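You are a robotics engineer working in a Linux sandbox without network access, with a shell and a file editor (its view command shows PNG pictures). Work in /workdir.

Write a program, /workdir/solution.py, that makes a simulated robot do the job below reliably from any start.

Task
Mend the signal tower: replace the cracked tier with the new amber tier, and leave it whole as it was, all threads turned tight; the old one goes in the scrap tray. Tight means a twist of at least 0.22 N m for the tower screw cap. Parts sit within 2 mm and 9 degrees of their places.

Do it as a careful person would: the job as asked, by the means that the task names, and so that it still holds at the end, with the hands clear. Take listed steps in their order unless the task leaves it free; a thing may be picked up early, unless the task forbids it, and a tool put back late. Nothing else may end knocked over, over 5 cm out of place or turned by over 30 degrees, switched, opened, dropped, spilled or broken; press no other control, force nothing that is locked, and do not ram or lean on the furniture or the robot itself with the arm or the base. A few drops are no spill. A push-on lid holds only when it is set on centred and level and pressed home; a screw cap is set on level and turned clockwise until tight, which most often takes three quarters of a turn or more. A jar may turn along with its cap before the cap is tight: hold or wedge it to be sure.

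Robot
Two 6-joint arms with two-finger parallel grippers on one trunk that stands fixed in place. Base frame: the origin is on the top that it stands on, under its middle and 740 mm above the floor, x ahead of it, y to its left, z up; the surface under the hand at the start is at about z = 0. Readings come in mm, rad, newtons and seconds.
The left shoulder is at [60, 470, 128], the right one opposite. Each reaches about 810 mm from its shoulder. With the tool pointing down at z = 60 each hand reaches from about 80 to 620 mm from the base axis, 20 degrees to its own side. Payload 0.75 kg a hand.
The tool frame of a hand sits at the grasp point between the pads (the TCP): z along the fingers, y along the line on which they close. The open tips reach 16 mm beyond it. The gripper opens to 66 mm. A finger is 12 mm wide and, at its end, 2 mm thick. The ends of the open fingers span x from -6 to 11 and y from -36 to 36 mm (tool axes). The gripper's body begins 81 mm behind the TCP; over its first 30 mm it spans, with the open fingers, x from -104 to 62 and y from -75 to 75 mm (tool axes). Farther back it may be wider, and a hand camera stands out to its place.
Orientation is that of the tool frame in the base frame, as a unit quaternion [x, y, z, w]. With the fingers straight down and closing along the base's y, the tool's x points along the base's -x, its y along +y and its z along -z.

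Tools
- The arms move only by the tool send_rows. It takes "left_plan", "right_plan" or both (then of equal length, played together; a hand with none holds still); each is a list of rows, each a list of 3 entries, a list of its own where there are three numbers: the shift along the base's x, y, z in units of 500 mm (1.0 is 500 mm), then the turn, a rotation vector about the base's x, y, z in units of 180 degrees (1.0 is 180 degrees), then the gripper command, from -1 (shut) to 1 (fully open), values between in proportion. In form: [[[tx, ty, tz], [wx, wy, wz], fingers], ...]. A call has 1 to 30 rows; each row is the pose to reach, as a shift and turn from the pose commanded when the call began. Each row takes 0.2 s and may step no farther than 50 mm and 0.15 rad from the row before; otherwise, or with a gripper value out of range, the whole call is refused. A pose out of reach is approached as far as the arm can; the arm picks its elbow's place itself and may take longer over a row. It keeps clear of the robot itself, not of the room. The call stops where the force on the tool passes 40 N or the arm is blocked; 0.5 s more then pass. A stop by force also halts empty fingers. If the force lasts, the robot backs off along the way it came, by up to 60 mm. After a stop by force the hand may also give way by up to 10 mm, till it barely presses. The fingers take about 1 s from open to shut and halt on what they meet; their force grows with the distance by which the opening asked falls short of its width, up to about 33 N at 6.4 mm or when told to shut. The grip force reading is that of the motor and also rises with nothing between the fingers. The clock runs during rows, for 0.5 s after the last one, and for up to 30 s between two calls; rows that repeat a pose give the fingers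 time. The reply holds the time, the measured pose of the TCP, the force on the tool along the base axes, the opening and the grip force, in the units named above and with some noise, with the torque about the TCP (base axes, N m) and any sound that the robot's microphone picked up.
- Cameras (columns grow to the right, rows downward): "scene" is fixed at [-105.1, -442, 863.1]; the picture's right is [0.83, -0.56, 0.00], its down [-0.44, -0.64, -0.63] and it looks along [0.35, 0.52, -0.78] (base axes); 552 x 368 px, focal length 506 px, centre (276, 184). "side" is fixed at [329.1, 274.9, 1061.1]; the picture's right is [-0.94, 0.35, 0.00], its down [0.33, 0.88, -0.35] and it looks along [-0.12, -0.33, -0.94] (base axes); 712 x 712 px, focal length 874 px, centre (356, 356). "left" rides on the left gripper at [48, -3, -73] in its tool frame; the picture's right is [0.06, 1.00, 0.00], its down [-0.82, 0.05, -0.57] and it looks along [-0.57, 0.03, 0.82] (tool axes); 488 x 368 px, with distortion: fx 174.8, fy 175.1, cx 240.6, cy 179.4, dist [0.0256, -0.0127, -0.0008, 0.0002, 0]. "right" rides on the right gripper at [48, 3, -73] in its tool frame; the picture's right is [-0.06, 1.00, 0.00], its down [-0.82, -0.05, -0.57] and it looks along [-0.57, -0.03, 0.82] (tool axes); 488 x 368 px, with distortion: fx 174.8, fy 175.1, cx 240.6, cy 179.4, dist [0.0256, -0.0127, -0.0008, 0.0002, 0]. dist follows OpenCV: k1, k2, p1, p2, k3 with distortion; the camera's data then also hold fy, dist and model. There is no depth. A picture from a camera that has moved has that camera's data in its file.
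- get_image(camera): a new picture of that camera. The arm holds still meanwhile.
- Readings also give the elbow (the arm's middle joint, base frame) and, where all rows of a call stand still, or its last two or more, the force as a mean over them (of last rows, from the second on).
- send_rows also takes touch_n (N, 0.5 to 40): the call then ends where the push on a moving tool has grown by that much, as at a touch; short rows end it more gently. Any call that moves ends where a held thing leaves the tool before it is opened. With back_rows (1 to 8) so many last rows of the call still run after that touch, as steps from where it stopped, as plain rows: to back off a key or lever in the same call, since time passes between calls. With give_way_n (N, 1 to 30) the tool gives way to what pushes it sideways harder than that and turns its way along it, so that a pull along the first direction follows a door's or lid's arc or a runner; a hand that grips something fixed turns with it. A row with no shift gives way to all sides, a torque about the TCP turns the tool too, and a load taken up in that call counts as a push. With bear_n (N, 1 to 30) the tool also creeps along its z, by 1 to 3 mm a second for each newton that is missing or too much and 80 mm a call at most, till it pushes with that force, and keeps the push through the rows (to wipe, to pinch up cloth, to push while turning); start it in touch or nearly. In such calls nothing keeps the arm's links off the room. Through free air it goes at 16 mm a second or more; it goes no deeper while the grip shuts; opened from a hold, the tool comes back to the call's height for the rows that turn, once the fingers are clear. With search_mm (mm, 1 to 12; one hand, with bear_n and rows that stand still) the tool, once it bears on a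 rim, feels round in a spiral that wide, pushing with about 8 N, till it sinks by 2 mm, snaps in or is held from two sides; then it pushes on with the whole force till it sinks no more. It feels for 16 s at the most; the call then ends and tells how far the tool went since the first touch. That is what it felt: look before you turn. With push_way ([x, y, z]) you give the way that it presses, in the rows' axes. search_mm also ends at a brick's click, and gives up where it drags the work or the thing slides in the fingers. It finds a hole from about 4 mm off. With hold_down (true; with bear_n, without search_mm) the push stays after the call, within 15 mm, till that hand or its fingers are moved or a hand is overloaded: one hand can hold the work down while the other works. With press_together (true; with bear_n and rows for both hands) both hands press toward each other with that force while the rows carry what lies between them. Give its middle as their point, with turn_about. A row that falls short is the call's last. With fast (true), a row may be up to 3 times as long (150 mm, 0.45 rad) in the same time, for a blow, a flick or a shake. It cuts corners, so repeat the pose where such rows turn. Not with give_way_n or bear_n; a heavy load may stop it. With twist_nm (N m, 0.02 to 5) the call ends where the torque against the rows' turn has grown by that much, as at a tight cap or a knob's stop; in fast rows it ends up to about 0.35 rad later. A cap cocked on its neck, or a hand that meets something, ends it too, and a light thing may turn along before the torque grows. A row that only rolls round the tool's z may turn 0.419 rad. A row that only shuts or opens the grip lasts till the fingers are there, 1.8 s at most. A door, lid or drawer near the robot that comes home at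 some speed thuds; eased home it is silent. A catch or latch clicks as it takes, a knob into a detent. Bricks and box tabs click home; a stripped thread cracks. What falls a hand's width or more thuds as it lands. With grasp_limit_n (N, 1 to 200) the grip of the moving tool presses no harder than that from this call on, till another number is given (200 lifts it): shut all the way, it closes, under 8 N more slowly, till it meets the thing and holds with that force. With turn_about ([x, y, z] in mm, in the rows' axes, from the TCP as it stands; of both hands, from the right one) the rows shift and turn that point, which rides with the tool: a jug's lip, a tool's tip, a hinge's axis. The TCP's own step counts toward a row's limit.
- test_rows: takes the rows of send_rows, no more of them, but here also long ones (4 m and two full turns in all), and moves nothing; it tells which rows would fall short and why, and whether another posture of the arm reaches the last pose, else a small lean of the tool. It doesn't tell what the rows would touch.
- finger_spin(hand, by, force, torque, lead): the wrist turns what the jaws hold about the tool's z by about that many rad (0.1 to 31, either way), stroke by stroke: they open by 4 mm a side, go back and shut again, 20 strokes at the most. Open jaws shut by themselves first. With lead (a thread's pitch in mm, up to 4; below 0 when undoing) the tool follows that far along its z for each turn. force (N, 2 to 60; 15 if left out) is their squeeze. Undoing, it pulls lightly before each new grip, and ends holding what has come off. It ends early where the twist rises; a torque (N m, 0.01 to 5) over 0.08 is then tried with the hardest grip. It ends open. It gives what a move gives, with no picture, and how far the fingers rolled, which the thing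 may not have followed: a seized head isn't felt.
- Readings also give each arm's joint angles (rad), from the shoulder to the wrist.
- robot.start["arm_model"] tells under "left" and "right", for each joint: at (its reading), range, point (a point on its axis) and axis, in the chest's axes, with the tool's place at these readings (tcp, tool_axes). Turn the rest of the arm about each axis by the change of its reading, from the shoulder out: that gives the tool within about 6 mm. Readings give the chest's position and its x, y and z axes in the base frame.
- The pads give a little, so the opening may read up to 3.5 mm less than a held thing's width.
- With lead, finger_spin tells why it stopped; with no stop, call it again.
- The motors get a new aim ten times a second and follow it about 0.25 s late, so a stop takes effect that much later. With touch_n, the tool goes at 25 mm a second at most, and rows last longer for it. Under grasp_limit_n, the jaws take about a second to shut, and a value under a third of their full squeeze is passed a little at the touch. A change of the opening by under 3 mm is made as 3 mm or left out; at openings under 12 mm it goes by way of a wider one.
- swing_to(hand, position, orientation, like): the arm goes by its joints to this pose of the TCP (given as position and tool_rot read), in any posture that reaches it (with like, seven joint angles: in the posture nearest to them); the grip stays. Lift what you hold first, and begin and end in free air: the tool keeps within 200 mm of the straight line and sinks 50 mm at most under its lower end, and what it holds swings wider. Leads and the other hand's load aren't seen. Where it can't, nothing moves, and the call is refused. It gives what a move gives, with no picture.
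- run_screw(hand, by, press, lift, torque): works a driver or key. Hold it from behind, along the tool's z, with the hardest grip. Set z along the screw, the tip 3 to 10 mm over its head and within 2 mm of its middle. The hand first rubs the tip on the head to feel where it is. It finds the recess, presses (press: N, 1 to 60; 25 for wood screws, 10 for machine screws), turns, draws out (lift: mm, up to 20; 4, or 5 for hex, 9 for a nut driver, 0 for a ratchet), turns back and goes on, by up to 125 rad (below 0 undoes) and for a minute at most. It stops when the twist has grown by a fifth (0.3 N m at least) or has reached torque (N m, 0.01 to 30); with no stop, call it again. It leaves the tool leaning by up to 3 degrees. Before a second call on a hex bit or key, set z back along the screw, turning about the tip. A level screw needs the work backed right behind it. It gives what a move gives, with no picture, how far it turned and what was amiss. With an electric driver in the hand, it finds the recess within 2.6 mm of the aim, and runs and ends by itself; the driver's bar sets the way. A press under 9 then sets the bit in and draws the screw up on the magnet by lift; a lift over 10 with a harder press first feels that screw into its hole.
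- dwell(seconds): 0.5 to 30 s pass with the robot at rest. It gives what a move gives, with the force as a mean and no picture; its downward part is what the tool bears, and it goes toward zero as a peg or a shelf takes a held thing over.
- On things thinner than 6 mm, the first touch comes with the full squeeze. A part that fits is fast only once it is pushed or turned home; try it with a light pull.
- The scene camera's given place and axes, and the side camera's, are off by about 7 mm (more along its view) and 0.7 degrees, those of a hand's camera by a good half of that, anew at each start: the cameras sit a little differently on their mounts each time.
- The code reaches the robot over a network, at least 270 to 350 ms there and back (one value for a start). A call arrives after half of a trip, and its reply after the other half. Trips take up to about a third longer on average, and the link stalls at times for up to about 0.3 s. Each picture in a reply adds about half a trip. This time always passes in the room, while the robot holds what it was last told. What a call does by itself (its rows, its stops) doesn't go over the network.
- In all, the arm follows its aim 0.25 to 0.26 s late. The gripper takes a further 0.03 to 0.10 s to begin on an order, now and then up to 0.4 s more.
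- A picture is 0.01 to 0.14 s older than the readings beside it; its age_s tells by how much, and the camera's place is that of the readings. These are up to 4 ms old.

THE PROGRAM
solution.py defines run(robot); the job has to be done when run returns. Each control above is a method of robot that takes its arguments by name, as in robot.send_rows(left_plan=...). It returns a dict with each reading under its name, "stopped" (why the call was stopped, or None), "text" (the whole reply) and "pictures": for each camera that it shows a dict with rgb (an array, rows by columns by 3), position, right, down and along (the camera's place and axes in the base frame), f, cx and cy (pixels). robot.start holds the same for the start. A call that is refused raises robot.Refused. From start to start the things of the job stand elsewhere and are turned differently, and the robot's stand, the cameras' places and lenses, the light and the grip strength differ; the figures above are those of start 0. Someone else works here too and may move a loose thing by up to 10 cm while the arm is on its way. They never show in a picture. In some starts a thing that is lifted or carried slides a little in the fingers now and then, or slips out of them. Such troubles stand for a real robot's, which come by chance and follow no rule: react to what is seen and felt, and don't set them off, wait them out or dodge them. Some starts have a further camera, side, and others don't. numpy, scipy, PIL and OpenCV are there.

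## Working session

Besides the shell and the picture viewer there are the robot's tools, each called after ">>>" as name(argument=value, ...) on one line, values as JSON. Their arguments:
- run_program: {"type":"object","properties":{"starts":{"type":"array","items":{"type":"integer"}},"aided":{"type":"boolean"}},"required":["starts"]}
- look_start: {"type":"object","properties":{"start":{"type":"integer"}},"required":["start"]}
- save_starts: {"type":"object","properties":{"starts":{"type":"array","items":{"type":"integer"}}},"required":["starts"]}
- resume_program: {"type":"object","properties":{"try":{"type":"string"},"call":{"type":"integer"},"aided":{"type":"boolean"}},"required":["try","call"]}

Start 0 reads:
time: 0.0
left_position: [253.6, 142.1, 336.7]
left_tool_rot: [0.0, 1.0, 0.005, -0.003]
left_contact_force: [0.1, 0.4, 0.0]
left_wrist_torque: [-0.01, 0.02, -0.01]
left_grip_width: 65.9
left_gripper_force: 0.1
left_joint angles: [1.038, 0.171, 0.0, 0.979, 0.0, 2.005, 1.037]
left_elbow: [116.0, 376.1, 414.1]
right_position: [269.0, -109.1, 336.0]
right_tool_rot: [-0.001, 1.0, -0.006, -0.003]
right_contact_force: [-0.8, 0.2, -0.1]
right_wrist_torque: [-0.01, 0.02, 0.01]
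right_grip_width: 65.9
right_gripper_force: 0.0
right_joint angles: [1.045, 0.346, 0.0, 0.721, 0.0, 2.091, 1.044]
right_elbow: [139.0, -333.9, 389.9]
chest position: [0.0, 0.1, 128.1]
chest axes: [[1.0, 0.0, 0.0], [0.0, 1.0, 0.0], [0.0, 0.0, 1.0]]
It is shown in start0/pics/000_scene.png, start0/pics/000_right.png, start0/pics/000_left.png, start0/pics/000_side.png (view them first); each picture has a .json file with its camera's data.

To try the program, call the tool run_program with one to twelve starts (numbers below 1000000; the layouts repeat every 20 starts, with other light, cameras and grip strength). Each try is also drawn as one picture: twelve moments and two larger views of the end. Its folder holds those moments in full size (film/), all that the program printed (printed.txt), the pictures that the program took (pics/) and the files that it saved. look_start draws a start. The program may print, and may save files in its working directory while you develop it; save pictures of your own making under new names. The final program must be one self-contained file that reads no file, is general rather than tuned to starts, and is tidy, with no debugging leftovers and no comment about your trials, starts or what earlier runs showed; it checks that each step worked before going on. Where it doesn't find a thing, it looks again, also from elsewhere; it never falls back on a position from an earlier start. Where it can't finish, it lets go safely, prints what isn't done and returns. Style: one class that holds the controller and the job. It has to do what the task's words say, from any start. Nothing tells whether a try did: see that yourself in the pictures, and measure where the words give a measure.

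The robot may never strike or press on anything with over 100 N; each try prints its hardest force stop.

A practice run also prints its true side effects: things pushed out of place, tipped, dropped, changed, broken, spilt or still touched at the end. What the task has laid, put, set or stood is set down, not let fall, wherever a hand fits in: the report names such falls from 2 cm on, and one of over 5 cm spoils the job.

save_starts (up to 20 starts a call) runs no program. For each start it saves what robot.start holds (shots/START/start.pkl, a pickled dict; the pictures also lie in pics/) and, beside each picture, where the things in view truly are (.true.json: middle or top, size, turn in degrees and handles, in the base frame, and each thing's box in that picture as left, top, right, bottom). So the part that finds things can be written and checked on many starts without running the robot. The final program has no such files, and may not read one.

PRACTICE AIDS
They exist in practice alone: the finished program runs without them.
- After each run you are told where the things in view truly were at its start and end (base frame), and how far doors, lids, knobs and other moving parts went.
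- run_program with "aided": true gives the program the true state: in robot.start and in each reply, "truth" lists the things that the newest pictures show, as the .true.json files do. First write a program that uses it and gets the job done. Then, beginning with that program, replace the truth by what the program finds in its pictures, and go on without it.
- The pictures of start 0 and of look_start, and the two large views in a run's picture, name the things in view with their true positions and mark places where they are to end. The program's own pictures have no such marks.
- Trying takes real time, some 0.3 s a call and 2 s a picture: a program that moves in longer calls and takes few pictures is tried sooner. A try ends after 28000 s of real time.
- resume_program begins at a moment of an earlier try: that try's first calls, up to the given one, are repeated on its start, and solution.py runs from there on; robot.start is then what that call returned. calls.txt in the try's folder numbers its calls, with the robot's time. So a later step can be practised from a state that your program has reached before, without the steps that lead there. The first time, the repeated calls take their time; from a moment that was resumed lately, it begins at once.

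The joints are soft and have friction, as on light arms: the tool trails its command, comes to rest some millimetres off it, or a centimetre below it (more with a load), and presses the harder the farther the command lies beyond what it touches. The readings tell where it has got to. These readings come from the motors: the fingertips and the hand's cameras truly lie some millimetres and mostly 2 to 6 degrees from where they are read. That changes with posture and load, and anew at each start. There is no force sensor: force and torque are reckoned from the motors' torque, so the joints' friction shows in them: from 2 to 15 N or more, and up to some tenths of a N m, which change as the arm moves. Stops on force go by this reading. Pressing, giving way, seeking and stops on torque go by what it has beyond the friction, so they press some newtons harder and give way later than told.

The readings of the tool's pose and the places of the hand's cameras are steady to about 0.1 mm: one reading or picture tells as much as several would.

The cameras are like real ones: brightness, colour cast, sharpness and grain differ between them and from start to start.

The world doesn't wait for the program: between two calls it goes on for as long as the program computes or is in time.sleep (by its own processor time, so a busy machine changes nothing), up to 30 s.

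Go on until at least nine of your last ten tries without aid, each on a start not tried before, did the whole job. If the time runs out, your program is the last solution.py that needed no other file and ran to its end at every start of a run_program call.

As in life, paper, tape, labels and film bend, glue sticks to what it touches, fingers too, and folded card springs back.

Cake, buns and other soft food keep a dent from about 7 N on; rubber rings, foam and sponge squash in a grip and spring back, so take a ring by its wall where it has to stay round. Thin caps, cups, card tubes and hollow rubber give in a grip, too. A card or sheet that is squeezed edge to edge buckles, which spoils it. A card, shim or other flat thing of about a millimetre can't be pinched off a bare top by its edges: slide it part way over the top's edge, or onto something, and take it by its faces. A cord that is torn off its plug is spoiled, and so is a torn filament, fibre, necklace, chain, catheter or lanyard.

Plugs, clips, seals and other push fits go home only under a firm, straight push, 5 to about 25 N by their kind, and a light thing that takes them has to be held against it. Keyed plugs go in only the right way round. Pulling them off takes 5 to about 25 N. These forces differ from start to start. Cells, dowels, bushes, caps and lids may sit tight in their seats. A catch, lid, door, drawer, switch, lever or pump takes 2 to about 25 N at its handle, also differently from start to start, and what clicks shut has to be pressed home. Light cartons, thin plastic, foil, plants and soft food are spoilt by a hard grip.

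```bash
cd /workdir; ls -laR . | head -50; for f in start0/pics/*.json; do echo $f; cat $f; echo; done; nproc; free -g; python3 -c "import numpy, scipy, cv2, PIL; print(numpy.__version__, scipy.__version__, cv2.__version__, PIL.__version__)"; python3 --version
```

```text
.:
total 16
drwxr-xr-x  4 agent agent 4096 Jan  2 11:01 .
drwxr-xr-x 22 root  root  4096 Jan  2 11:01 ..
drwxr-xr-x  2 agent agent 4096 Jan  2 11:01 pics
drwxr-xr-x  3 agent agent 4096 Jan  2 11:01 start0

./pics:
total 8
drwxr-xr-x 2 agent agent 4096 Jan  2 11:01 .
drwxr-xr-x 4 agent agent 4096 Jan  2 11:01 ..

./start0:
total 12
drwxr-xr-x 3 agent agent 4096 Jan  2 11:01 .
drwxr-xr-x 4 agent agent 4096 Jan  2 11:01 ..
drwxr-xr-x 2 agent agent 4096 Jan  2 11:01 pics

./start0/pics:
total 1596
drwxr-xr-x 2 agent agent   4096 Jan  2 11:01 .
drwxr-xr-x 3 agent agent   4096 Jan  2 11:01 ..
-rw-r--r-- 1 agent agent    273 Jan  1  1970 000_left.json
-rw-r--r-- 1 agent agent 234709 Jan  1  1970 000_left.png
-rw-r--r-- 1 agent agent    275 Jan  1  1970 000_right.json
-rw-r--r-- 1 agent agent 235576 Jan  1  1970 000_right.png
-rw-r--r-- 1 agent agent    194 Jan  1  1970 000_scene.json
-rw-r--r-- 1 agent agent 315713 Jan  1  1970 000_scene.png
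-rw-r--r-- 1 agent agent    194 Jan  1  1970 000_side.json
-rw-r--r-- 1 agent agent 813709 Jan  1  1970 000_side.png
start0/pics/000_left.json
{"position": [206.3, 138.5, 409.0], "right": [-0.0594, 0.9982, 0.0118], "down": [0.819, 0.0419, 0.5723], "along": [0.5708, 0.0437, -0.8199], "f": 174.8, "cx": 240.6, "cy": 179.4, "fy": 175.1, "dist": [0.0256, -0.0127, -0.0008, 0.0002, 0], "model": "radial", "age_s": 0.031}
start0/pics/000_right.json
{"position": [222.5, -104.8, 408.8], "right": [0.058, 0.9982, -0.0117], "down": [0.8193, -0.0409, 0.572], "along": [0.5705, -0.0427, -0.8202], "f": 174.8, "cx": 240.6, "cy": 179.4, "fy": 175.1, "dist": [0.0256, -0.0127, -0.0008, 0.0002, 0], "model": "radial", "age_s": 0.044}
start0/pics/000_scene.json
{"position": [-105.1, -442.0, 863.1], "right": [0.8283, -0.5603, 0.0], "down": [-0.4351, -0.6432, -0.63], "along": [0.353, 0.5219, -0.7766], "f": 505.5, "cx": 276.0, "cy": 184.0, "age_s": 0.035}
start0/pics/000_side.json
{"position": [329.1, 274.9, 1061.1], "right": [-0.9362, 0.3514, 0.0], "down": [0.3291, 0.877, -0.3502], "along": [-0.123, -0.3278, -0.9367], "f": 873.5, "cx": 356.0, "cy": 356.0, "age_s": 0.043}
2
               total        used        free      shared  buff/cache   available
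Mem:               3           0           3           0           0           3
Swap:              0           0           0
2.3.5 1.16.1 4.12.0 12.3.0
Python 3.13.15
```

View /workdir/start0/pics/000_scene.png

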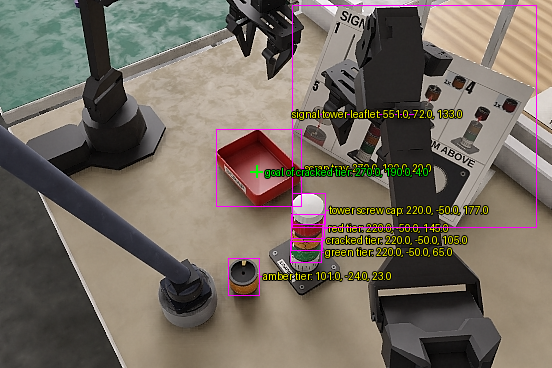

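View /workdir/start0/pics/000_side.png

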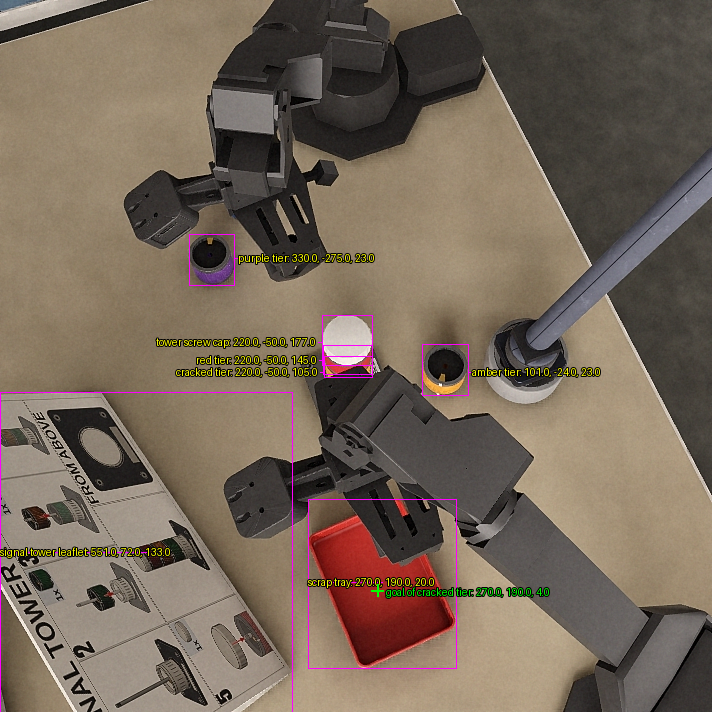

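View /workdir/start0/pics/000_left.png

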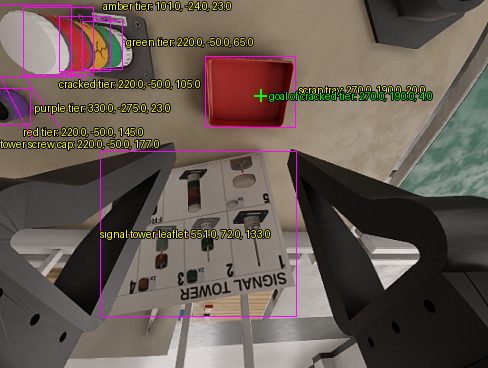

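View /workdir/start0/pics/000_right.png

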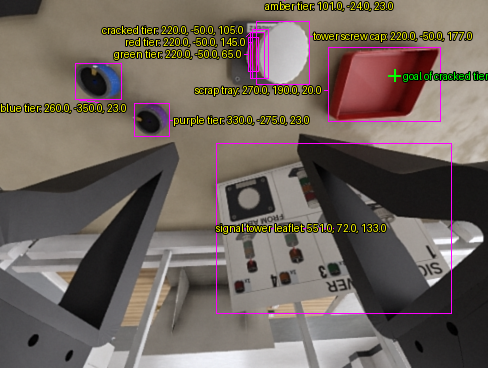

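>>> save_starts(starts=[0,1,2,3,4,5,6,7,8,9,10,11,12,13,14,15,16,17,18,19])

```text
shots/0: start.pkl, pics/000_scene.true.json, pics/000_right.true.json, pics/000_left.true.json, pics/000_side.true.json
shots/1: start.pkl, pics/000_scene.true.json, pics/000_right.true.json, pics/000_left.true.json, pics/000_side.true.json
shots/2: start.pkl, pics/000_scene.true.json, pics/000_right.true.json, pics/000_left.true.json, pics/000_side.true.json
shots/3: start.pkl, pics/000_scene.true.json, pics/000_right.true.json, pics/000_left.true.json, pics/000_side.true.json
shots/4: start.pkl, pics/000_scene.true.json, pics/000_right.true.json, pics/000_left.true.json, pics/000_side.true.json
shots/5: start.pkl, pics/000_scene.true.json, pics/000_right.true.json, pics/000_left.true.json, pics/000_side.true.json
shots/6: start.pkl, pics/000_scene.true.json, pics/000_right.true.json, pics/000_left.true.json, pics/000_side.true.json
shots/7: start.pkl, pics/000_scene.true.json, pics/000_right.true.json, pics/000_left.true.json, pics/000_side.true.json
shots/8: start.pkl, pics/000_scene.true.json, pics/000_right.true.json, pics/000_left.true.json, pics/000_side.true.json
shots/9: start.pkl, pics/000_scene.true.json, pics/000_right.true.json, pics/000_left.true.json, pics/000_side.true.json
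shots/10: start.pkl, pics/000_scene.true.json, pics/000_right.true.json, pics/000_left.true.json, pics/000_side.true.json
shots/11: start.pkl, pics/000_scene.true.json, pics/000_right.true.json, pics/000_left.true.json, pics/000_side.true.json
shots/12: start.pkl, pics/000_scene.true.json, pics/000_right.true.json, pics/000_left.true.json, pics/000_side.true.json
shots/13: start.pkl, pics/000_scene.true.json, pics/000_right.true.json, pics/000_left.true.json, pics/000_side.true.json
shots/14: start.pkl, pics/000_scene.true.json, pics/000_right.true.json, pics/000_left.true.json, pics/000_side.true.json
shots/15: start.pkl, pics/000_scene.true.json, pics/000_right.true.json, pics/000_left.true.json, pics/000_side.true.json
shots/16: start.pkl, pics/000_scene.true.json, pics/000_right.true.json, pics/000_left.true.json, pics/000_side.true.json
shots/17: start.pkl, pics/000_scene.true.json, pics/000_right.true.json, pics/000_left.true.json, pics/000_side.true.json
shots/18: start.pkl, pics/000_scene.true.json, pics/000_right.true.json, pics/000_left.true.json, pics/000_side.true.json
shots/19: start.pkl, pics/000_scene.true.json, pics/000_right.true.json, pics/000_left.true.json, pics/000_side.true.json
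```

```bash
cd /workdir; ls -R shots/0; cat shots/0/pics/000_scene.true.json; echo; cat shots/0/pics/000_right.true.json; python3 -c "
import pickle
s=pickle.load(open('shots/0/start.pkl','rb'))
for k,v in s.items():
    if k=='pictures':
        for c,p in v.items(): print(c,{a:(b.shape if a=='rgb' else b) for a,b in p.items()})
    else: print(k,repr(v))
"
```

```text
shots/0:
pics
start.pkl

shots/0/pics:
000_left.json
000_left.png
000_left.true.json
000_right.json
000_right.png
000_right.true.json
000_scene.json
000_scene.png
000_scene.true.json
000_side.json
000_side.png
000_side.true.json
{"time_s": 0.0, "things": [{"name": "green tier", "centre": [220.0, -50.0, 65.0], "size": [54.0, 54.0, 46.0], "yaw": -90.0, "tilt": 0, "foot_top_z": [42.0, 88.0], "box": [290, 241, 321, 262]}, {"name": "amber tier", "centre": [101.0, -24.0, 23.0], "size": [54.0, 54.0, 46.0], "yaw": 144.0, "tilt": 0, "foot_top_z": [0.0, 46.0], "box": [228, 258, 259, 295]}, {"name": "red tier", "centre": [220.0, -50.0, 145.0], "size": [54.0, 54.0, 46.0], "yaw": -90.0, "tilt": 0, "foot_top_z": [122.0, 168.0], "box": [291, 214, 324, 238]}, {"name": "tower screw cap", "centre": [220.0, -50.0, 177.0], "size": [54.0, 54.0, 18.0], "yaw": -90.0, "tilt": 0, "foot_top_z": [168.0, 186.0], "box": [292, 193, 325, 224]}, {"name": "cracked tier", "centre": [220.0, -50.0, 105.0], "size": [54.0, 54.0, 46.0], "yaw": -90.0, "tilt": 0, "foot_top_z": [82.0, 128.0], "box": [291, 227, 322, 250]}, {"name": "scrap", "top": [270.0, 190.0, 4.0], "size": [154.0, 114.0], "yaw": -87.0}, {"name": "scrap tray", "centre": [270.0, 190.0, 20.0], "size": [160.0, 120.0, 40.0], "yaw": -87.0, "tilt": 0, "foot_top_z": [0.0, 40.0], "box": [216, 129, 301, 206]}, {"name": "purple tier", "centre": [330.0, -275.0, 23.0], "size": [54.0, 54.0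, 46.0], "yaw": -20.0, "tilt": 0, "foot_top_z": [0.0, 46.0]}, {"name": "signal tower leaflet", "centre": [551.0, 72.0, 133.0], "size": [420.0, 193.0, 265.0], "yaw": -74.0, "tilt": 0, "foot_top_z": [0.0, 265.0], "box": [292, 5, 536, 227]}, {"name": "blue tier", "centre": [260.0, -350.0, 23.0], "size": [54.0, 54.0, 46.0], "yaw": -120.0, "tilt": 0, "foot_top_z": [0.0, 46.0]}]}
{"time_s": 0.0, "things": [{"name": "green tier", "centre": [220.0, -50.0, 65.0], "size": [54.0, 54.0, 46.0], "yaw": -90.0, "tilt": 0, "foot_top_z": [42.0, 88.0], "box": [248, 37, 258, 71]}, {"name": "amber tier", "centre": [101.0, -24.0, 23.0], "size": [54.0, 54.0, 46.0], "yaw": 144.0, "tilt": 0, "foot_top_z": [0.0, 46.0], "box": [265, -34, 303, -15]}, {"name": "red tier", "centre": [220.0, -50.0, 145.0], "size": [54.0, 54.0, 46.0], "yaw": -90.0, "tilt": 0, "foot_top_z": [122.0, 168.0], "box": [252, 29, 268, 78]}, {"name": "tower screw cap", "centre": [220.0, -50.0, 177.0], "size": [54.0, 54.0, 18.0], "yaw": -90.0, "tilt": 0, "foot_top_z": [168.0, 186.0], "box": [256, 21, 309, 84]}, {"name": "cracked tier", "centre": [220.0, -50.0, 105.0], "size": [54.0, 54.0, 46.0], "yaw": -90.0, "tilt": 0, "foot_top_z": [82.0, 128.0], "box": [250, 32, 264, 78]}, {"name": "scrap", "top": [270.0, 190.0, 4.0], "size": [154.0, 114.0], "yaw": -87.0}, {"name": "scrap tray", "centre": [270.0, 190.0, 20.0], "size": [160.0, 120.0, 40.0], "yaw": -87.0, "tilt": 0, "foot_top_z": [0.0, 40.0], "box": [328, 47, 440, 121]}, {"name": "purple tier", "centre": [330.0, -275.0, 23.0], "size": [54.0, 54.0, 46.0], "yaw": -20.0, "tilt": 0, "foot_top_z": [0.0, 46.0], "box": [134, 103, 169, 136]}, {"name": "signal tower leaflet", "centre": [551.0, 72.0, 133.0], "size": [420.0, 193.0, 265.0], "yaw": -74.0, "tilt": 0, "foot_top_z": [0.0, 265.0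], "box": [216, 143, 451, 313]}, {"name": "blue tier", "centre": [260.0, -350.0, 23.0], "size": [54.0, 54.0, 46.0], "yaw": -120.0, "tilt": 0, "foot_top_z": [0.0, 46.0], "box": [75, 63, 121, 99]}]}stopped None
text 'time: 0.0\nleft_position: [253.6, 142.1, 336.7]\nleft_tool_rot: [0.0, 1.0, 0.005, -0.003]\nleft_contact_force: [0.1, 0.4, 0.0]\nleft_wrist_torque: [-0.01, 0.02, -0.01]\nleft_grip_width: 65.9\nleft_gripper_force: 0.1\nleft_joint angles: [1.038, 0.171, 0.0, 0.979, 0.0, 2.005, 1.037]\nleft_elbow: [116.0, 376.1, 414.1]\nright_position: [269.0, -109.1, 336.0]\nright_tool_rot: [-0.001, 1.0, -0.006, -0.003]\nright_contact_force: [-0.8, 0.2, -0.1]\nright_wrist_torque: [-0.01, 0.02, 0.01]\nright_grip_width: 65.9\nright_gripper_force: 0.0\nright_joint angles: [1.045, 0.346, 0.0, 0.721, 0.0, 2.091, 1.044]\nright_elbow: [139.0, -333.9, 389.9]\nchest position: [0.0, 0.1, 128.1]\nchest axes: [[1.0, 0.0, 0.0], [0.0, 1.0, 0.0], [0.0, 0.0, 1.0]]'
time 0.0
left_position [253.6, 142.1, 336.7]
left_tool_rot [0.0, 1.0, 0.005, -0.003]
left_contact_force [0.1, 0.4, 0.0]
left_wrist_torque [-0.01, 0.02, -0.01]
left_grip_width 65.9
left_gripper_force 0.1
left_joint angles [1.038, 0.171, 0.0, 0.979, 0.0, 2.005, 1.037]
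left_elbow [116.0, 376.1, 414.1]
right_position [269.0, -109.1, 336.0]
right_tool_rot [-0.001, 1.0, -0.006, -0.003]
right_contact_force [-0.8, 0.2, -0.1]
right_wrist_torque [-0.01, 0.02, 0.01]
right_grip_width 65.9
right_gripper_force 0.0
right_joint angles [1.045, 0.346, 0.0, 0.721, 0.0, 2.091, 1.044]
right_elbow [139.0, -333.9, 389.9]
chest position [0.0, 0.1, 128.1]
chest axes [[1.0, 0.0, 0.0], [0.0, 1.0, 0.0], [0.0, 0.0, 1.0]]
scene {'position': array([-105.1, -442. ,  863.1]), 'right': array([ 0.8283, -0.5603,  0.    ]), 'down': array([-0.4351, -0.6432, -0.63  ]), 'along': array([ 0.353 ,  0.5219, -0.7766]), 'f': 505.5, 'cx': 276.0, 'cy': 184.0, 'age_s': 0.035, 'rgb': (368, 552, 3)}
right {'position': array([ 222.5, -104.8,  408.8]), 'right': array([ 0.058 ,  0.9982, -0.0117]), 'down': array([ 0.8193, -0.0409,  0.572 ]), 'along': array([ 0.5705, -0.0427, -0.8202]), 'f': 174.8, 'cx': 240.6, 'cy': 179.4, 'fy': 175.1, 'dist': array([ 0.0256, -0.0127, -0.0008,  0.0002,  0.    ]), 'model': 'radial', 'age_s': 0.044, 'rgb': (368, 488, 3)}
left {'position': array([206.3, 138.5, 409. ]), 'right': array([-0.0594,  0.9982,  0.0118]), 'down': array([0.819 , 0.0419, 0.5723]), 'along': array([ 0.5708,  0.0437, -0.8199]), 'f': 174.8, 'cx': 240.6, 'cy': 179.4, 'fy': 175.1, 'dist': array([ 0.0256, -0.0127, -0.0008,  0.0002,  0.    ]), 'model': 'radial', 'age_s': 0.031, 'rgb': (368, 488, 3)}
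side {'position': array([ 329.1,  274.9, 1061.1]), 'right': array([-0.9362,  0.3514,  0.    ]), 'down': array([ 0.3291,  0.877 , -0.3502]), 'along': array([-0.123 , -0.3278, -0.9367]), 'f': 873.5, 'cx': 356.0, 'cy': 356.0, 'age_s': 0.043, 'rgb': (712, 712, 3)}
arm_model {'left': {'at': [1.03795, 0.17052, 0.00017, 0.97878, -0.00035, 2.00486, 1.03655], 'range': [[-3.05433, 3.05433], [-1.81514, 1.22173], [0.0, 0.0], [0.03491, 3.10669], [-3.05433, 3.05433], [-1.8326, 2.19911], [-3.05433, 3.05433]], 'point': [[60.0, 470.0, -48.0], [60.0, 470.0, 0.0], [60.0, 470.0, 0.0], [115.7, 375.6, 285.6], [208.4, 218.4, 367.4], [254.7, 139.8, 408.3], [254.1, 140.9, 303.5]], 'axis': [[0.0, 0.0, -1.0], [0.8614, 0.508, 0.0], [0.0, 0.0, 0.0], [0.8614, 0.508, 0.0], [-0.4635, 0.786, -0.409], [0.8613, 0.5081, 0.0004], [0.0062, -0.0111, 0.9999]], 'slides': [False, False, False, False, False, False, False], 'tcp': [253.6, 142.0, 208.6], 'tool_axes': [[-1.0, 0.0004, 0.0054], [0.0004, 0.9999, 0.0111], [-0.0054, 0.0111, -0.9999]]}, 'right': {'at': [1.04615, 0.34488, 0.0, 0.72012, -0.00017, 2.09038, 1.04353], 'range': [[-3.05433, 3.05433], [-1.81514, 1.22173], [0.0, 0.0], [0.03491, 3.10669], [-3.05433, 3.05433], [-1.8326, 2.19911], [-3.05433, 3.05433]], 'point': [[60.0, -470.0, -48.0], [60.0, -470.0, 0.0], [60.0, -470.0, 0.0], [138.9, -333.7, 262.2], [226.5, -182.3, 359.1], [270.3, -106.6, 407.6], [269.6, -107.8, 302.9]], 'axis': [[0.0, 0.0, 1.0], [-0.8655, 0.5009, 0.0], [0.0, 0.0, 0.0], [-0.8655, 0.5009, 0.0], [0.4382, 0.7571, 0.4845], [-0.8655, 0.501, -0.0001], [-0.0067, -0.0119, -0.9999]], 'slides': [False, False, False, False, False, False, False], 'tcp': [269.1, -109.0, 207.9], 'tool_axes': [[-1.0, -0.0017, 0.006], [-0.0018, 0.9999, -0.0119], [-0.0059, -0.0119, -0.9999]]}}
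```

```bash
cd /workdir; python3 -c "
import pickle,json,glob
for i in range(20):
    s=pickle.load(open(f'shots/{i}/start.pkl','rb'))
    th={}
    for f in glob.glob(f'shots/{i}/pics/*.true.json'):
        for t in json.load(open(f))['things']: th[t['name']]=t
    print('==',i,list(s['pictures']),s['left_position'],s['right_position'],s['chest position'], s['pictures']['scene']['position'], s['pictures']['side']['position'] if 'side' in s['pictures'] else None)
    for n in sorted(th):
        t=th[n]
        print('   ',n,t.get('centre',t.get('top')),t['size'],t['yaw'],t.get('foot_top_z'))
"
```

```text
== 0 ['scene', 'right', 'left', 'side'] [253.6, 142.1, 336.7] [269.0, -109.1, 336.0] [0.0, 0.1, 128.1] [-105.1 -442.   863.1] [ 329.1  274.9 1061.1]
    amber tier [101.0, -24.0, 23.0] [54.0, 54.0, 46.0] 144.0 [0.0, 46.0]
    blue tier [260.0, -350.0, 23.0] [54.0, 54.0, 46.0] -120.0 [0.0, 46.0]
    cracked tier [220.0, -50.0, 105.0] [54.0, 54.0, 46.0] -90.0 [82.0, 128.0]
    green tier [220.0, -50.0, 65.0] [54.0, 54.0, 46.0] -90.0 [42.0, 88.0]
    purple tier [330.0, -275.0, 23.0] [54.0, 54.0, 46.0] -20.0 [0.0, 46.0]
    red tier [220.0, -50.0, 145.0] [54.0, 54.0, 46.0] -90.0 [122.0, 168.0]
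    scrap [270.0, 190.0, 4.0] [154.0, 114.0] -87.0 None
    scrap tray [270.0, 190.0, 20.0] [160.0, 120.0, 40.0] -87.0 [0.0, 40.0]
    signal tower leaflet [551.0, 72.0, 133.0] [420.0, 193.0, 265.0] -74.0 [0.0, 265.0]
    tower screw cap [220.0, -50.0, 177.0] [54.0, 54.0, 18.0] -90.0 [168.0, 186.0]
== 1 ['scene', 'right', 'left', 'side'] [301.0, 470.5, 334.8] [295.5, -196.5, 337.4] [0.1, 0.0, 128.0] [ -80.3 -242.7  876.3] [ 53.1 355.1 994.9]
    amber tier [328.0, -8.0, 23.0] [54.0, 54.0, 46.0] 179.0 [0.0, 46.0]
    blue tier [260.0, -400.0, 23.0] [54.0, 54.0, 46.0] -120.0 [0.0, 46.0]
    cracked tier [220.0, -100.0, 105.0] [54.0, 54.0, 46.0] -90.0 [82.0, 128.0]
    green tier [220.0, -100.0, 65.0] [54.0, 54.0, 46.0] -90.0 [42.0, 88.0]
    purple tier [330.0, -325.0, 23.0] [54.0, 54.0, 46.0] -20.0 [0.0, 46.0]
    red tier [220.0, -100.0, 145.0] [54.0, 54.0, 46.0] -90.0 [122.0, 168.0]
    scrap [270.0, 140.0, 4.0] [154.0, 114.0] -87.0 None
    tower screw cap [220.0, -100.0, 177.0] [54.0, 54.0, 18.0] -90.0 [168.0, 186.0]
== 2 ['scene', 'right', 'left', 'side'] [300.1, 469.8, 334.3] [259.7, -131.0, 336.1] [-0.1, -0.1, 128.0] [-317.9 -256.8  756.4] [  10.3  235.7 1042. ]
    amber tier [173.0, -144.0, 23.0] [54.0, 54.0, 46.0] 23.0 [0.0, 46.0]
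    blue tier [210.0, -350.0, 23.0] [54.0, 54.0, 46.0] -120.0 [0.0, 46.0]
    cracked tier [170.0, -50.0, 105.0] [54.0, 54.0, 46.0] -90.0 [82.0, 128.0]
    green tier [170.0, -50.0, 65.0] [54.0, 54.0, 46.0] -90.0 [42.0, 88.0]
    purple tier [280.0, -275.0, 23.0] [54.0, 54.0, 46.0] -20.0 [0.0, 46.0]
    red tier [170.0, -50.0, 145.0] [54.0, 54.0, 46.0] -90.0 [122.0, 168.0]
    scrap [220.0, 190.0, 4.0] [154.0, 114.0] -87.0 None
    scrap tray [220.0, 190.0, 20.0] [160.0, 120.0, 40.0] -87.0 [0.0, 40.0]
    signal tower leaflet [494.0, 107.0, 133.0] [420.0, 193.0, 265.0] -106.0 [0.0, 265.0]
    tower screw cap [170.0, -50.0, 177.0] [54.0, 54.0, 18.0] -90.0 [168.0, 186.0]
== 3 ['scene', 'right', 'left', 'side'] [300.3, 469.6, 331.7] [267.3, -114.2, 335.7] [-0.1, -0.0, 128.2] [-170.4 -374.1  792.3] [-117.3  322.2 1028.4]
    amber tier [247.0, -53.0, 23.0] [54.0, 54.0, 46.0] -155.0 [0.0, 46.0]
    blue tier [160.0, -350.0, 23.0] [54.0, 54.0, 46.0] -120.0 [0.0, 46.0]
    cracked tier [120.0, -50.0, 105.0] [54.0, 54.0, 46.0] -90.0 [82.0, 128.0]
    green tier [120.0, -50.0, 65.0] [54.0, 54.0, 46.0] -90.0 [42.0, 88.0]
    purple tier [230.0, -275.0, 23.0] [54.0, 54.0, 46.0] -20.0 [0.0, 46.0]
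    red tier [120.0, -50.0, 145.0] [54.0, 54.0, 46.0] -90.0 [122.0, 168.0]
    scrap [170.0, 190.0, 4.0] [154.0, 114.0] -87.0 None
    scrap tray [170.0, 190.0, 20.0] [160.0, 120.0, 40.0] -87.0 [0.0, 40.0]
    signal tower leaflet [415.0, 193.0, 133.0] [420.0, 193.0, 265.0] -92.0 [0.0, 265.0]
    tower screw cap [120.0, -50.0, 177.0] [54.0, 54.0, 18.0] -90.0 [168.0, 186.0]
== 4 ['scene', 'right', 'left', 'side'] [300.2, 469.8, 331.5] [272.5, -226.6, 336.7] [-0.1, -0.1, 128.1] [-20.7 592.4 911. ] [-115.4  218.4 1390.6]
    amber tier [127.0, -135.0, 23.0] [54.0, 54.0, 46.0] 139.0 [0.0, 46.0]
    blue tier [360.0, -400.0, 23.0] [54.0, 54.0, 46.0] -120.0 [0.0, 46.0]
    cracked tier [320.0, -100.0, 105.0] [54.0, 54.0, 46.0] -90.0 [82.0, 128.0]
    green tier [320.0, -100.0, 65.0] [54.0, 54.0, 46.0] -90.0 [42.0, 88.0]
    purple tier [430.0, -325.0, 23.0] [54.0, 54.0, 46.0] -20.0 [0.0, 46.0]
    red tier [320.0, -100.0, 145.0] [54.0, 54.0, 46.0] -90.0 [122.0, 168.0]
    scrap [370.0, 140.0, 4.0] [154.0, 114.0] -87.0 None
    tower screw cap [320.0, -100.0, 177.0] [54.0, 54.0, 18.0] -90.0 [168.0, 186.0]
== 5 ['scene', 'right', 'left', 'side'] [310.3, 281.7, 337.0] [300.0, -469.9, 325.7] [-0.2, -0.0, 127.9] [-660.8 -801.1  939.3] [ 339.8 -227.8 1231.1]
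    amber tier [169.0, 21.0, 23.0] [54.0, 54.0, 46.0] 158.0 [0.0, 46.0]
    blue tier [360.0, -250.0, 23.0] [54.0, 54.0, 46.0] -120.0 [0.0, 46.0]
    cracked tier [320.0, 50.0, 105.0] [54.0, 54.0, 46.0] -90.0 [82.0, 128.0]
    green tier [320.0, 50.0, 65.0] [54.0, 54.0, 46.0] -90.0 [42.0, 88.0]
    purple tier [430.0, -175.0, 23.0] [54.0, 54.0, 46.0] -20.0 [0.0, 46.0]
    red tier [320.0, 50.0, 145.0] [54.0, 54.0, 46.0] -90.0 [122.0, 168.0]
    scrap [370.0, 290.0, 4.0] [154.0, 114.0] -87.0 None
    scrap tray [370.0, 290.0, 20.0] [160.0, 120.0, 40.0] -87.0 [0.0, 40.0]
    signal tower leaflet [610.0, 254.0, 133.0] [420.0, 193.0, 265.0] -97.0 [0.0, 265.0]
    tower screw cap [320.0, 50.0, 177.0] [54.0, 54.0, 18.0] -90.0 [168.0, 186.0]
== 6 ['scene', 'right', 'left', 'side'] [275.7, 91.8, 336.1] [304.5, -181.5, 336.3] [0.1, -0.2, 128.1] [-241.9  888.7  954. ] [ -85.  -222.4 1367.8]
    amber tier [142.0, -156.0, 23.0] [54.0, 54.0, 46.0] -87.0 [0.0, 46.0]
    blue tier [310.0, -350.0, 23.0] [54.0, 54.0, 46.0] -120.0 [0.0, 46.0]
    cracked tier [270.0, -50.0, 105.0] [54.0, 54.0, 46.0] -90.0 [82.0, 128.0]
    green tier [270.0, -50.0, 65.0] [54.0, 54.0, 46.0] -90.0 [42.0, 88.0]
    purple tier [380.0, -275.0, 23.0] [54.0, 54.0, 46.0] -20.0 [0.0, 46.0]
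    red tier [270.0, -50.0, 145.0] [54.0, 54.0, 46.0] -90.0 [122.0, 168.0]
    scrap [320.0, 190.0, 4.0] [154.0, 114.0] -87.0 None
    scrap tray [320.0, 190.0, 20.0] [160.0, 120.0, 40.0] -87.0 [0.0, 40.0]
    signal tower leaflet [552.0, 148.0, 133.0] [420.0, 193.0, 265.0] -81.0 [0.0, 265.0]
    tower screw cap [270.0, -50.0, 177.0] [54.0, 54.0, 18.0] -90.0 [168.0, 186.0]
== 7 ['scene', 'right', 'left', 'side'] [243.4, 340.4, 370.2] [300.5, -469.9, 325.3] [0.1, -0.2, 127.9] [-195.7 -507.2 1042.2] [ -54.    65.4 1213.9]
    amber tier [110.0, 74.0, 23.0] [54.0, 54.0, 46.0] 57.0 [0.0, 46.0]
    blue tier [260.0, -200.0, 23.0] [54.0, 54.0, 46.0] -120.0 [0.0, 46.0]
    cracked tier [220.0, 100.0, 105.0] [54.0, 54.0, 46.0] -90.0 [82.0, 128.0]
    green tier [220.0, 100.0, 65.0] [54.0, 54.0, 46.0] -90.0 [42.0, 88.0]
    red tier [220.0, 100.0, 145.0] [54.0, 54.0, 46.0] -90.0 [122.0, 168.0]
    scrap [270.0, 340.0, 4.0] [154.0, 114.0] -87.0 None
    scrap tray [270.0, 340.0, 20.0] [160.0, 120.0, 40.0] -87.0 [0.0, 40.0]
    signal tower leaflet [478.0, 300.0, 133.0] [420.0, 193.0, 265.0] -84.0 [0.0, 265.0]
    tower screw cap [220.0, 100.0, 177.0] [54.0, 54.0, 18.0] -90.0 [168.0, 186.0]
== 8 ['scene', 'right', 'left', 'side'] [281.7, 216.3, 337.0] [300.1, -469.8, 325.6] [-0.0, 0.2, 127.8] [-467.8 -646.3  754.4] [-374.4 -248.8 1480.7]
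    amber tier [96.0, -84.0, 23.0] [54.0, 54.0, 46.0] 91.0 [0.0, 46.0]
    blue tier [210.0, -300.0, 23.0] [54.0, 54.0, 46.0] -120.0 [0.0, 46.0]
    cracked tier [170.0, 0.0, 105.0] [54.0, 54.0, 46.0] -90.0 [82.0, 128.0]
    green tier [170.0, 0.0, 65.0] [54.0, 54.0, 46.0] -90.0 [42.0, 88.0]
    purple tier [280.0, -225.0, 23.0] [54.0, 54.0, 46.0] -20.0 [0.0, 46.0]
    red tier [170.0, 0.0, 145.0] [54.0, 54.0, 46.0] -90.0 [122.0, 168.0]
    scrap [220.0, 240.0, 4.0] [154.0, 114.0] -87.0 None
    scrap tray [220.0, 240.0, 20.0] [160.0, 120.0, 40.0] -87.0 [0.0, 40.0]
    signal tower leaflet [471.0, 309.0, 133.0] [420.0, 193.0, 265.0] -86.0 [0.0, 265.0]
    tower screw cap [170.0, 0.0, 177.0] [54.0, 54.0, 18.0] -90.0 [168.0, 186.0]
== 9 ['scene', 'right', 'left', 'side'] [270.3, 106.2, 335.9] [300.0, -469.9, 325.3] [-0.2, -0.2, 127.8] [-132.8 -570.4  843.7] [ -34.1  148.1 1422.5]
    amber tier [360.0, -128.0, 23.0] [54.0, 54.0, 46.0] 73.0 [0.0, 46.0]
    blue tier [360.0, -300.0, 23.0] [54.0, 54.0, 46.0] -120.0 [0.0, 46.0]
    cracked tier [320.0, 0.0, 105.0] [54.0, 54.0, 46.0] -90.0 [82.0, 128.0]
    green tier [320.0, 0.0, 65.0] [54.0, 54.0, 46.0] -90.0 [42.0, 88.0]
    purple tier [430.0, -225.0, 23.0] [54.0, 54.0, 46.0] -20.0 [0.0, 46.0]
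    red tier [320.0, 0.0, 145.0] [54.0, 54.0, 46.0] -90.0 [122.0, 168.0]
    scrap [370.0, 240.0, 4.0] [154.0, 114.0] -87.0 None
    scrap tray [370.0, 240.0, 20.0] [160.0, 120.0, 40.0] -87.0 [0.0, 40.0]
    tower screw cap [320.0, 0.0, 177.0] [54.0, 54.0, 18.0] -90.0 [168.0, 186.0]
== 10 ['scene', 'right', 'left', 'side'] [299.9, 470.4, 334.7] [297.8, -192.1, 336.5] [-0.0, 0.0, 128.2] [-521.7  531.3  788.6] [-143.9 -159.8 1092.9]
    amber tier [12.0, -179.0, 23.0] [54.0, 54.0, 46.0] -76.0 [0.0, 46.0]
    blue tier [160.0, -350.0, 23.0] [54.0, 54.0, 46.0] -120.0 [0.0, 46.0]
    cracked tier [120.0, -50.0, 105.0] [54.0, 54.0, 46.0] -90.0 [82.0, 128.0]
    green tier [120.0, -50.0, 65.0] [54.0, 54.0, 46.0] -90.0 [42.0, 88.0]
    purple tier [230.0, -275.0, 23.0] [54.0, 54.0, 46.0] -20.0 [0.0, 46.0]
    red tier [120.0, -50.0, 145.0] [54.0, 54.0, 46.0] -90.0 [122.0, 168.0]
    scrap [170.0, 190.0, 4.0] [154.0, 114.0] -87.0 None
    scrap tray [170.0, 190.0, 20.0] [160.0, 120.0, 40.0] -87.0 [0.0, 40.0]
    signal tower leaflet [456.0, 149.0, 133.0] [420.0, 193.0, 265.0] -73.0 [0.0, 265.0]
    tower screw cap [120.0, -50.0, 177.0] [54.0, 54.0, 18.0] -90.0 [168.0, 186.0]
== 11 ['scene', 'right', 'left', 'side'] [274.8, 94.9, 336.0] [297.3, -193.6, 336.1] [0.0, -0.0, 128.0] [-481.9 -578.6 1044.6] [-173.9  224.5 1023.4]
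    amber tier [235.0, -185.0, 23.0] [54.0, 54.0, 46.0] 103.0 [0.0, 46.0]
    blue tier [210.0, -350.0, 23.0] [54.0, 54.0, 46.0] -120.0 [0.0, 46.0]
    cracked tier [170.0, -50.0, 105.0] [54.0, 54.0, 46.0] -90.0 [82.0, 128.0]
    green tier [170.0, -50.0, 65.0] [54.0, 54.0, 46.0] -90.0 [42.0, 88.0]
    purple tier [280.0, -275.0, 23.0] [54.0, 54.0, 46.0] -20.0 [0.0, 46.0]
    red tier [170.0, -50.0, 145.0] [54.0, 54.0, 46.0] -90.0 [122.0, 168.0]
    scrap [220.0, 190.0, 4.0] [154.0, 114.0] -87.0 None
    scrap tray [220.0, 190.0, 20.0] [160.0, 120.0, 40.0] -87.0 [0.0, 40.0]
    signal tower leaflet [449.0, 218.0, 133.0] [420.0, 193.0, 265.0] -89.0 [0.0, 265.0]
    tower screw cap [170.0, -50.0, 177.0] [54.0, 54.0, 18.0] -90.0 [168.0, 186.0]
== 12 ['scene', 'right', 'left', 'side'] [268.3, 112.1, 336.0] [264.7, -120.0, 335.8] [-0.0, 0.0, 128.0] [-453.1 -578.5  917. ] [  32.3 -116.9 1012.9]
    amber tier [251.0, -149.0, 23.0] [54.0, 54.0, 46.0] -175.0 [0.0, 46.0]
    blue tier [310.0, -350.0, 23.0] [54.0, 54.0, 46.0] -120.0 [0.0, 46.0]
    cracked tier [270.0, -50.0, 105.0] [54.0, 54.0, 46.0] -90.0 [82.0, 128.0]
    green tier [270.0, -50.0, 65.0] [54.0, 54.0, 46.0] -90.0 [42.0, 88.0]
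    purple tier [380.0, -275.0, 23.0] [54.0, 54.0, 46.0] -20.0 [0.0, 46.0]
    red tier [270.0, -50.0, 145.0] [54.0, 54.0, 46.0] -90.0 [122.0, 168.0]
    scrap [320.0, 190.0, 4.0] [154.0, 114.0] -87.0 None
    scrap tray [320.0, 190.0, 20.0] [160.0, 120.0, 40.0] -87.0 [0.0, 40.0]
    signal tower leaflet [622.0, 58.0, 133.0] [420.0, 193.0, 265.0] -101.0 [0.0, 265.0]
    tower screw cap [270.0, -50.0, 177.0] [54.0, 54.0, 18.0] -90.0 [168.0, 186.0]
== 13 ['scene', 'right', 'left', 'side'] [300.4, 469.9, 333.3] [304.9, -182.4, 336.9] [-0.0, 0.1, 127.8] [-427.9 -507.4  977.3] [  59.1  273.6 1026.9]
    amber tier [135.0, -85.0, 23.0] [54.0, 54.0, 46.0] 142.0 [0.0, 46.0]
    blue tier [260.0, -400.0, 23.0] [54.0, 54.0, 46.0] -120.0 [0.0, 46.0]
    cracked tier [220.0, -100.0, 105.0] [54.0, 54.0, 46.0] -90.0 [82.0, 128.0]
    green tier [220.0, -100.0, 65.0] [54.0, 54.0, 46.0] -90.0 [42.0, 88.0]
    purple tier [330.0, -325.0, 23.0] [54.0, 54.0, 46.0] -20.0 [0.0, 46.0]
    red tier [220.0, -100.0, 145.0] [54.0, 54.0, 46.0] -90.0 [122.0, 168.0]
    scrap [270.0, 140.0, 4.0] [154.0, 114.0] -87.0 None
    signal tower leaflet [519.0, 72.0, 133.0] [420.0, 193.0, 265.0] -104.0 [0.0, 265.0]
    tower screw cap [220.0, -100.0, 177.0] [54.0, 54.0, 18.0] -90.0 [168.0, 186.0]
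== 14 ['scene', 'right', 'left', 'side'] [267.4, 233.5, 337.5] [300.1, -470.2, 325.3] [-0.0, -0.1, 128.0] [-114.7 -529.1 1057.6] [ 323.6  -29.7 1235.3]
    amber tier [126.0, -66.0, 23.0] [54.0, 54.0, 46.0] -124.0 [0.0, 46.0]
    blue tier [360.0, -250.0, 23.0] [54.0, 54.0, 46.0] -120.0 [0.0, 46.0]
    cracked tier [320.0, 50.0, 105.0] [54.0, 54.0, 46.0] -90.0 [82.0, 128.0]
    green tier [320.0, 50.0, 65.0] [54.0, 54.0, 46.0] -90.0 [42.0, 88.0]
    purple tier [430.0, -175.0, 23.0] [54.0, 54.0, 46.0] -20.0 [0.0, 46.0]
    red tier [320.0, 50.0, 145.0] [54.0, 54.0, 46.0] -90.0 [122.0, 168.0]
    scrap [370.0, 290.0, 4.0] [154.0, 114.0] -87.0 None
    scrap tray [370.0, 290.0, 20.0] [160.0, 120.0, 40.0] -87.0 [0.0, 40.0]
    signal tower leaflet [590.0, 265.0, 133.0] [420.0, 193.0, 265.0] -85.0 [0.0, 265.0]
    tower screw cap [320.0, 50.0, 177.0] [54.0, 54.0, 18.0] -90.0 [168.0, 186.0]
== 15 ['scene', 'right', 'left', 'side'] [261.4, 127.3, 336.4] [300.2, -469.7, 325.0] [-0.0, -0.0, 128.2] [ -176.6 -1015.    965.1] [ 236.7 -186.9 1151.7]
    amber tier [289.0, -116.0, 23.0] [54.0, 54.0, 46.0] 32.0 [0.0, 46.0]
    blue tier [310.0, -300.0, 23.0] [54.0, 54.0, 46.0] -120.0 [0.0, 46.0]
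    cracked tier [270.0, 0.0, 105.0] [54.0, 54.0, 46.0] -90.0 [82.0, 128.0]
    green tier [270.0, 0.0, 65.0] [54.0, 54.0, 46.0] -90.0 [42.0, 88.0]
    purple tier [380.0, -225.0, 23.0] [54.0, 54.0, 46.0] -20.0 [0.0, 46.0]
    red tier [270.0, 0.0, 145.0] [54.0, 54.0, 46.0] -90.0 [122.0, 168.0]
    scrap [320.0, 240.0, 4.0] [154.0, 114.0] -87.0 None
    scrap tray [320.0, 240.0, 20.0] [160.0, 120.0, 40.0] -87.0 [0.0, 40.0]
    signal tower leaflet [534.0, 196.0, 133.0] [420.0, 193.0, 265.0] -79.0 [0.0, 265.0]
    tower screw cap [270.0, 0.0, 177.0] [54.0, 54.0, 18.0] -90.0 [168.0, 186.0]
== 16 ['scene', 'right', 'left', 'side'] [263.0, 122.6, 335.9] [303.4, -183.7, 335.7] [-0.0, -0.1, 128.0] [ -40.4 -417.4  861.3] [ -31.7  338.9 1025.9]
    amber tier [327.0, -98.0, 23.0] [54.0, 54.0, 46.0] -69.0 [0.0, 46.0]
    blue tier [260.0, -350.0, 23.0] [54.0, 54.0, 46.0] -120.0 [0.0, 46.0]
    cracked tier [220.0, -50.0, 105.0] [54.0, 54.0, 46.0] -90.0 [82.0, 128.0]
    green tier [220.0, -50.0, 65.0] [54.0, 54.0, 46.0] -90.0 [42.0, 88.0]
    purple tier [330.0, -275.0, 23.0] [54.0, 54.0, 46.0] -20.0 [0.0, 46.0]
    red tier [220.0, -50.0, 145.0] [54.0, 54.0, 46.0] -90.0 [122.0, 168.0]
    scrap [270.0, 190.0, 4.0] [154.0, 114.0] -87.0 None
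    scrap tray [270.0, 190.0, 20.0] [160.0, 120.0, 40.0] -87.0 [0.0, 40.0]
    signal tower leaflet [507.0, 283.0, 133.0] [420.0, 193.0, 265.0] -81.0 [0.0, 265.0]
    tower screw cap [220.0, -50.0, 177.0] [54.0, 54.0, 18.0] -90.0 [168.0, 186.0]
== 17 ['scene', 'right', 'left', 'side'] [270.3, 230.1, 337.1] [300.1, -470.1, 325.4] [0.0, -0.0, 128.0] [-234.3 -604.7  940.6] [-167.7   13.3 1159.4]
    amber tier [151.0, -153.0, 23.0] [54.0, 54.0, 46.0] -38.0 [0.0, 46.0]
    blue tier [210.0, -250.0, 23.0] [54.0, 54.0, 46.0] -120.0 [0.0, 46.0]
    cracked tier [170.0, 50.0, 105.0] [54.0, 54.0, 46.0] -90.0 [82.0, 128.0]
    green tier [170.0, 50.0, 65.0] [54.0, 54.0, 46.0] -90.0 [42.0, 88.0]
    purple tier [280.0, -175.0, 23.0] [54.0, 54.0, 46.0] -20.0 [0.0, 46.0]
    red tier [170.0, 50.0, 145.0] [54.0, 54.0, 46.0] -90.0 [122.0, 168.0]
    scrap [220.0, 290.0, 4.0] [154.0, 114.0] -87.0 None
    scrap tray [220.0, 290.0, 20.0] [160.0, 120.0, 40.0] -87.0 [0.0, 40.0]
    signal tower leaflet [502.0, 223.0, 133.0] [420.0, 193.0, 265.0] -92.0 [0.0, 265.0]
    tower screw cap [170.0, 50.0, 177.0] [54.0, 54.0, 18.0] -90.0 [168.0, 186.0]
== 18 ['scene', 'right', 'left', 'side'] [300.4, 470.8, 330.1] [257.8, -133.6, 336.1] [-0.1, 0.1, 128.0] [-184.  -449.7  679. ] [ -83.   230.8 1021.2]
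    amber tier [340.0, -155.0, 23.0] [54.0, 54.0, 46.0] 85.0 [0.0, 46.0]
    blue tier [260.0, -350.0, 23.0] [54.0, 54.0, 46.0] -120.0 [0.0, 46.0]
    cracked tier [220.0, -50.0, 105.0] [54.0, 54.0, 46.0] -90.0 [82.0, 128.0]
    green tier [220.0, -50.0, 65.0] [54.0, 54.0, 46.0] -90.0 [42.0, 88.0]
    purple tier [330.0, -275.0, 23.0] [54.0, 54.0, 46.0] -20.0 [0.0, 46.0]
    red tier [220.0, -50.0, 145.0] [54.0, 54.0, 46.0] -90.0 [122.0, 168.0]
    scrap [270.0, 190.0, 4.0] [154.0, 114.0] -87.0 None
    scrap tray [270.0, 190.0, 20.0] [160.0, 120.0, 40.0] -87.0 [0.0, 40.0]
    tower screw cap [220.0, -50.0, 177.0] [54.0, 54.0, 18.0] -90.0 [168.0, 186.0]
== 19 ['scene', 'right', 'left', 'side'] [300.4, 470.1, 334.0] [324.3, -444.6, 337.7] [-0.1, -0.0, 128.1] [-404.  -499.8  822.9] [-142.5  179.  1129.9]
    amber tier [119.0, -241.0, 23.0] [54.0, 54.0, 46.0] 96.0 [0.0, 46.0]
    blue tier [210.0, -400.0, 23.0] [54.0, 54.0, 46.0] -120.0 [0.0, 46.0]
    cracked tier [170.0, -100.0, 105.0] [54.0, 54.0, 46.0] -90.0 [82.0, 128.0]
    green tier [170.0, -100.0, 65.0] [54.0, 54.0, 46.0] -90.0 [42.0, 88.0]
    purple tier [280.0, -325.0, 23.0] [54.0, 54.0, 46.0] -20.0 [0.0, 46.0]
    red tier [170.0, -100.0, 145.0] [54.0, 54.0, 46.0] -90.0 [122.0, 168.0]
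    scrap [220.0, 140.0, 4.0] [154.0, 114.0] -87.0 None
    tower screw cap [170.0, -100.0, 177.0] [54.0, 54.0, 18.0] -90.0 [168.0, 186.0]
```

```bash
cd /workdir; mkdir -p dev; cat > dev/mont.py <<'E'
import pickle,cv2,numpy as np
for cam in ['scene','side','left','right']:
  for g in range(2):
    ims=[]
    for i in range(g*10,g*10+10):
        s=pickle.load(open(f'shots/{i}/start.pkl','rb'))
        im=s['pictures'][cam]['rgb'][...,::-1].copy() if cam in s['pictures'] else np.zeros((10,10,3),np.uint8)
        im=cv2.resize(im,(552,368) if cam!='side' else (500,500))
        cv2.putText(im,str(i),(5,25),0,0.9,(0,255,255),2)
        ims.append(im)
    ims+= [ims[0]*0]*2
    cv2.imwrite(f'dev/m_{cam}_{g}.png',np.vstack([np.hstack(ims[r*3:r*3+3]) for r in range(4)]))
E
python3 dev/mont.py
```

```text
(no output)
```

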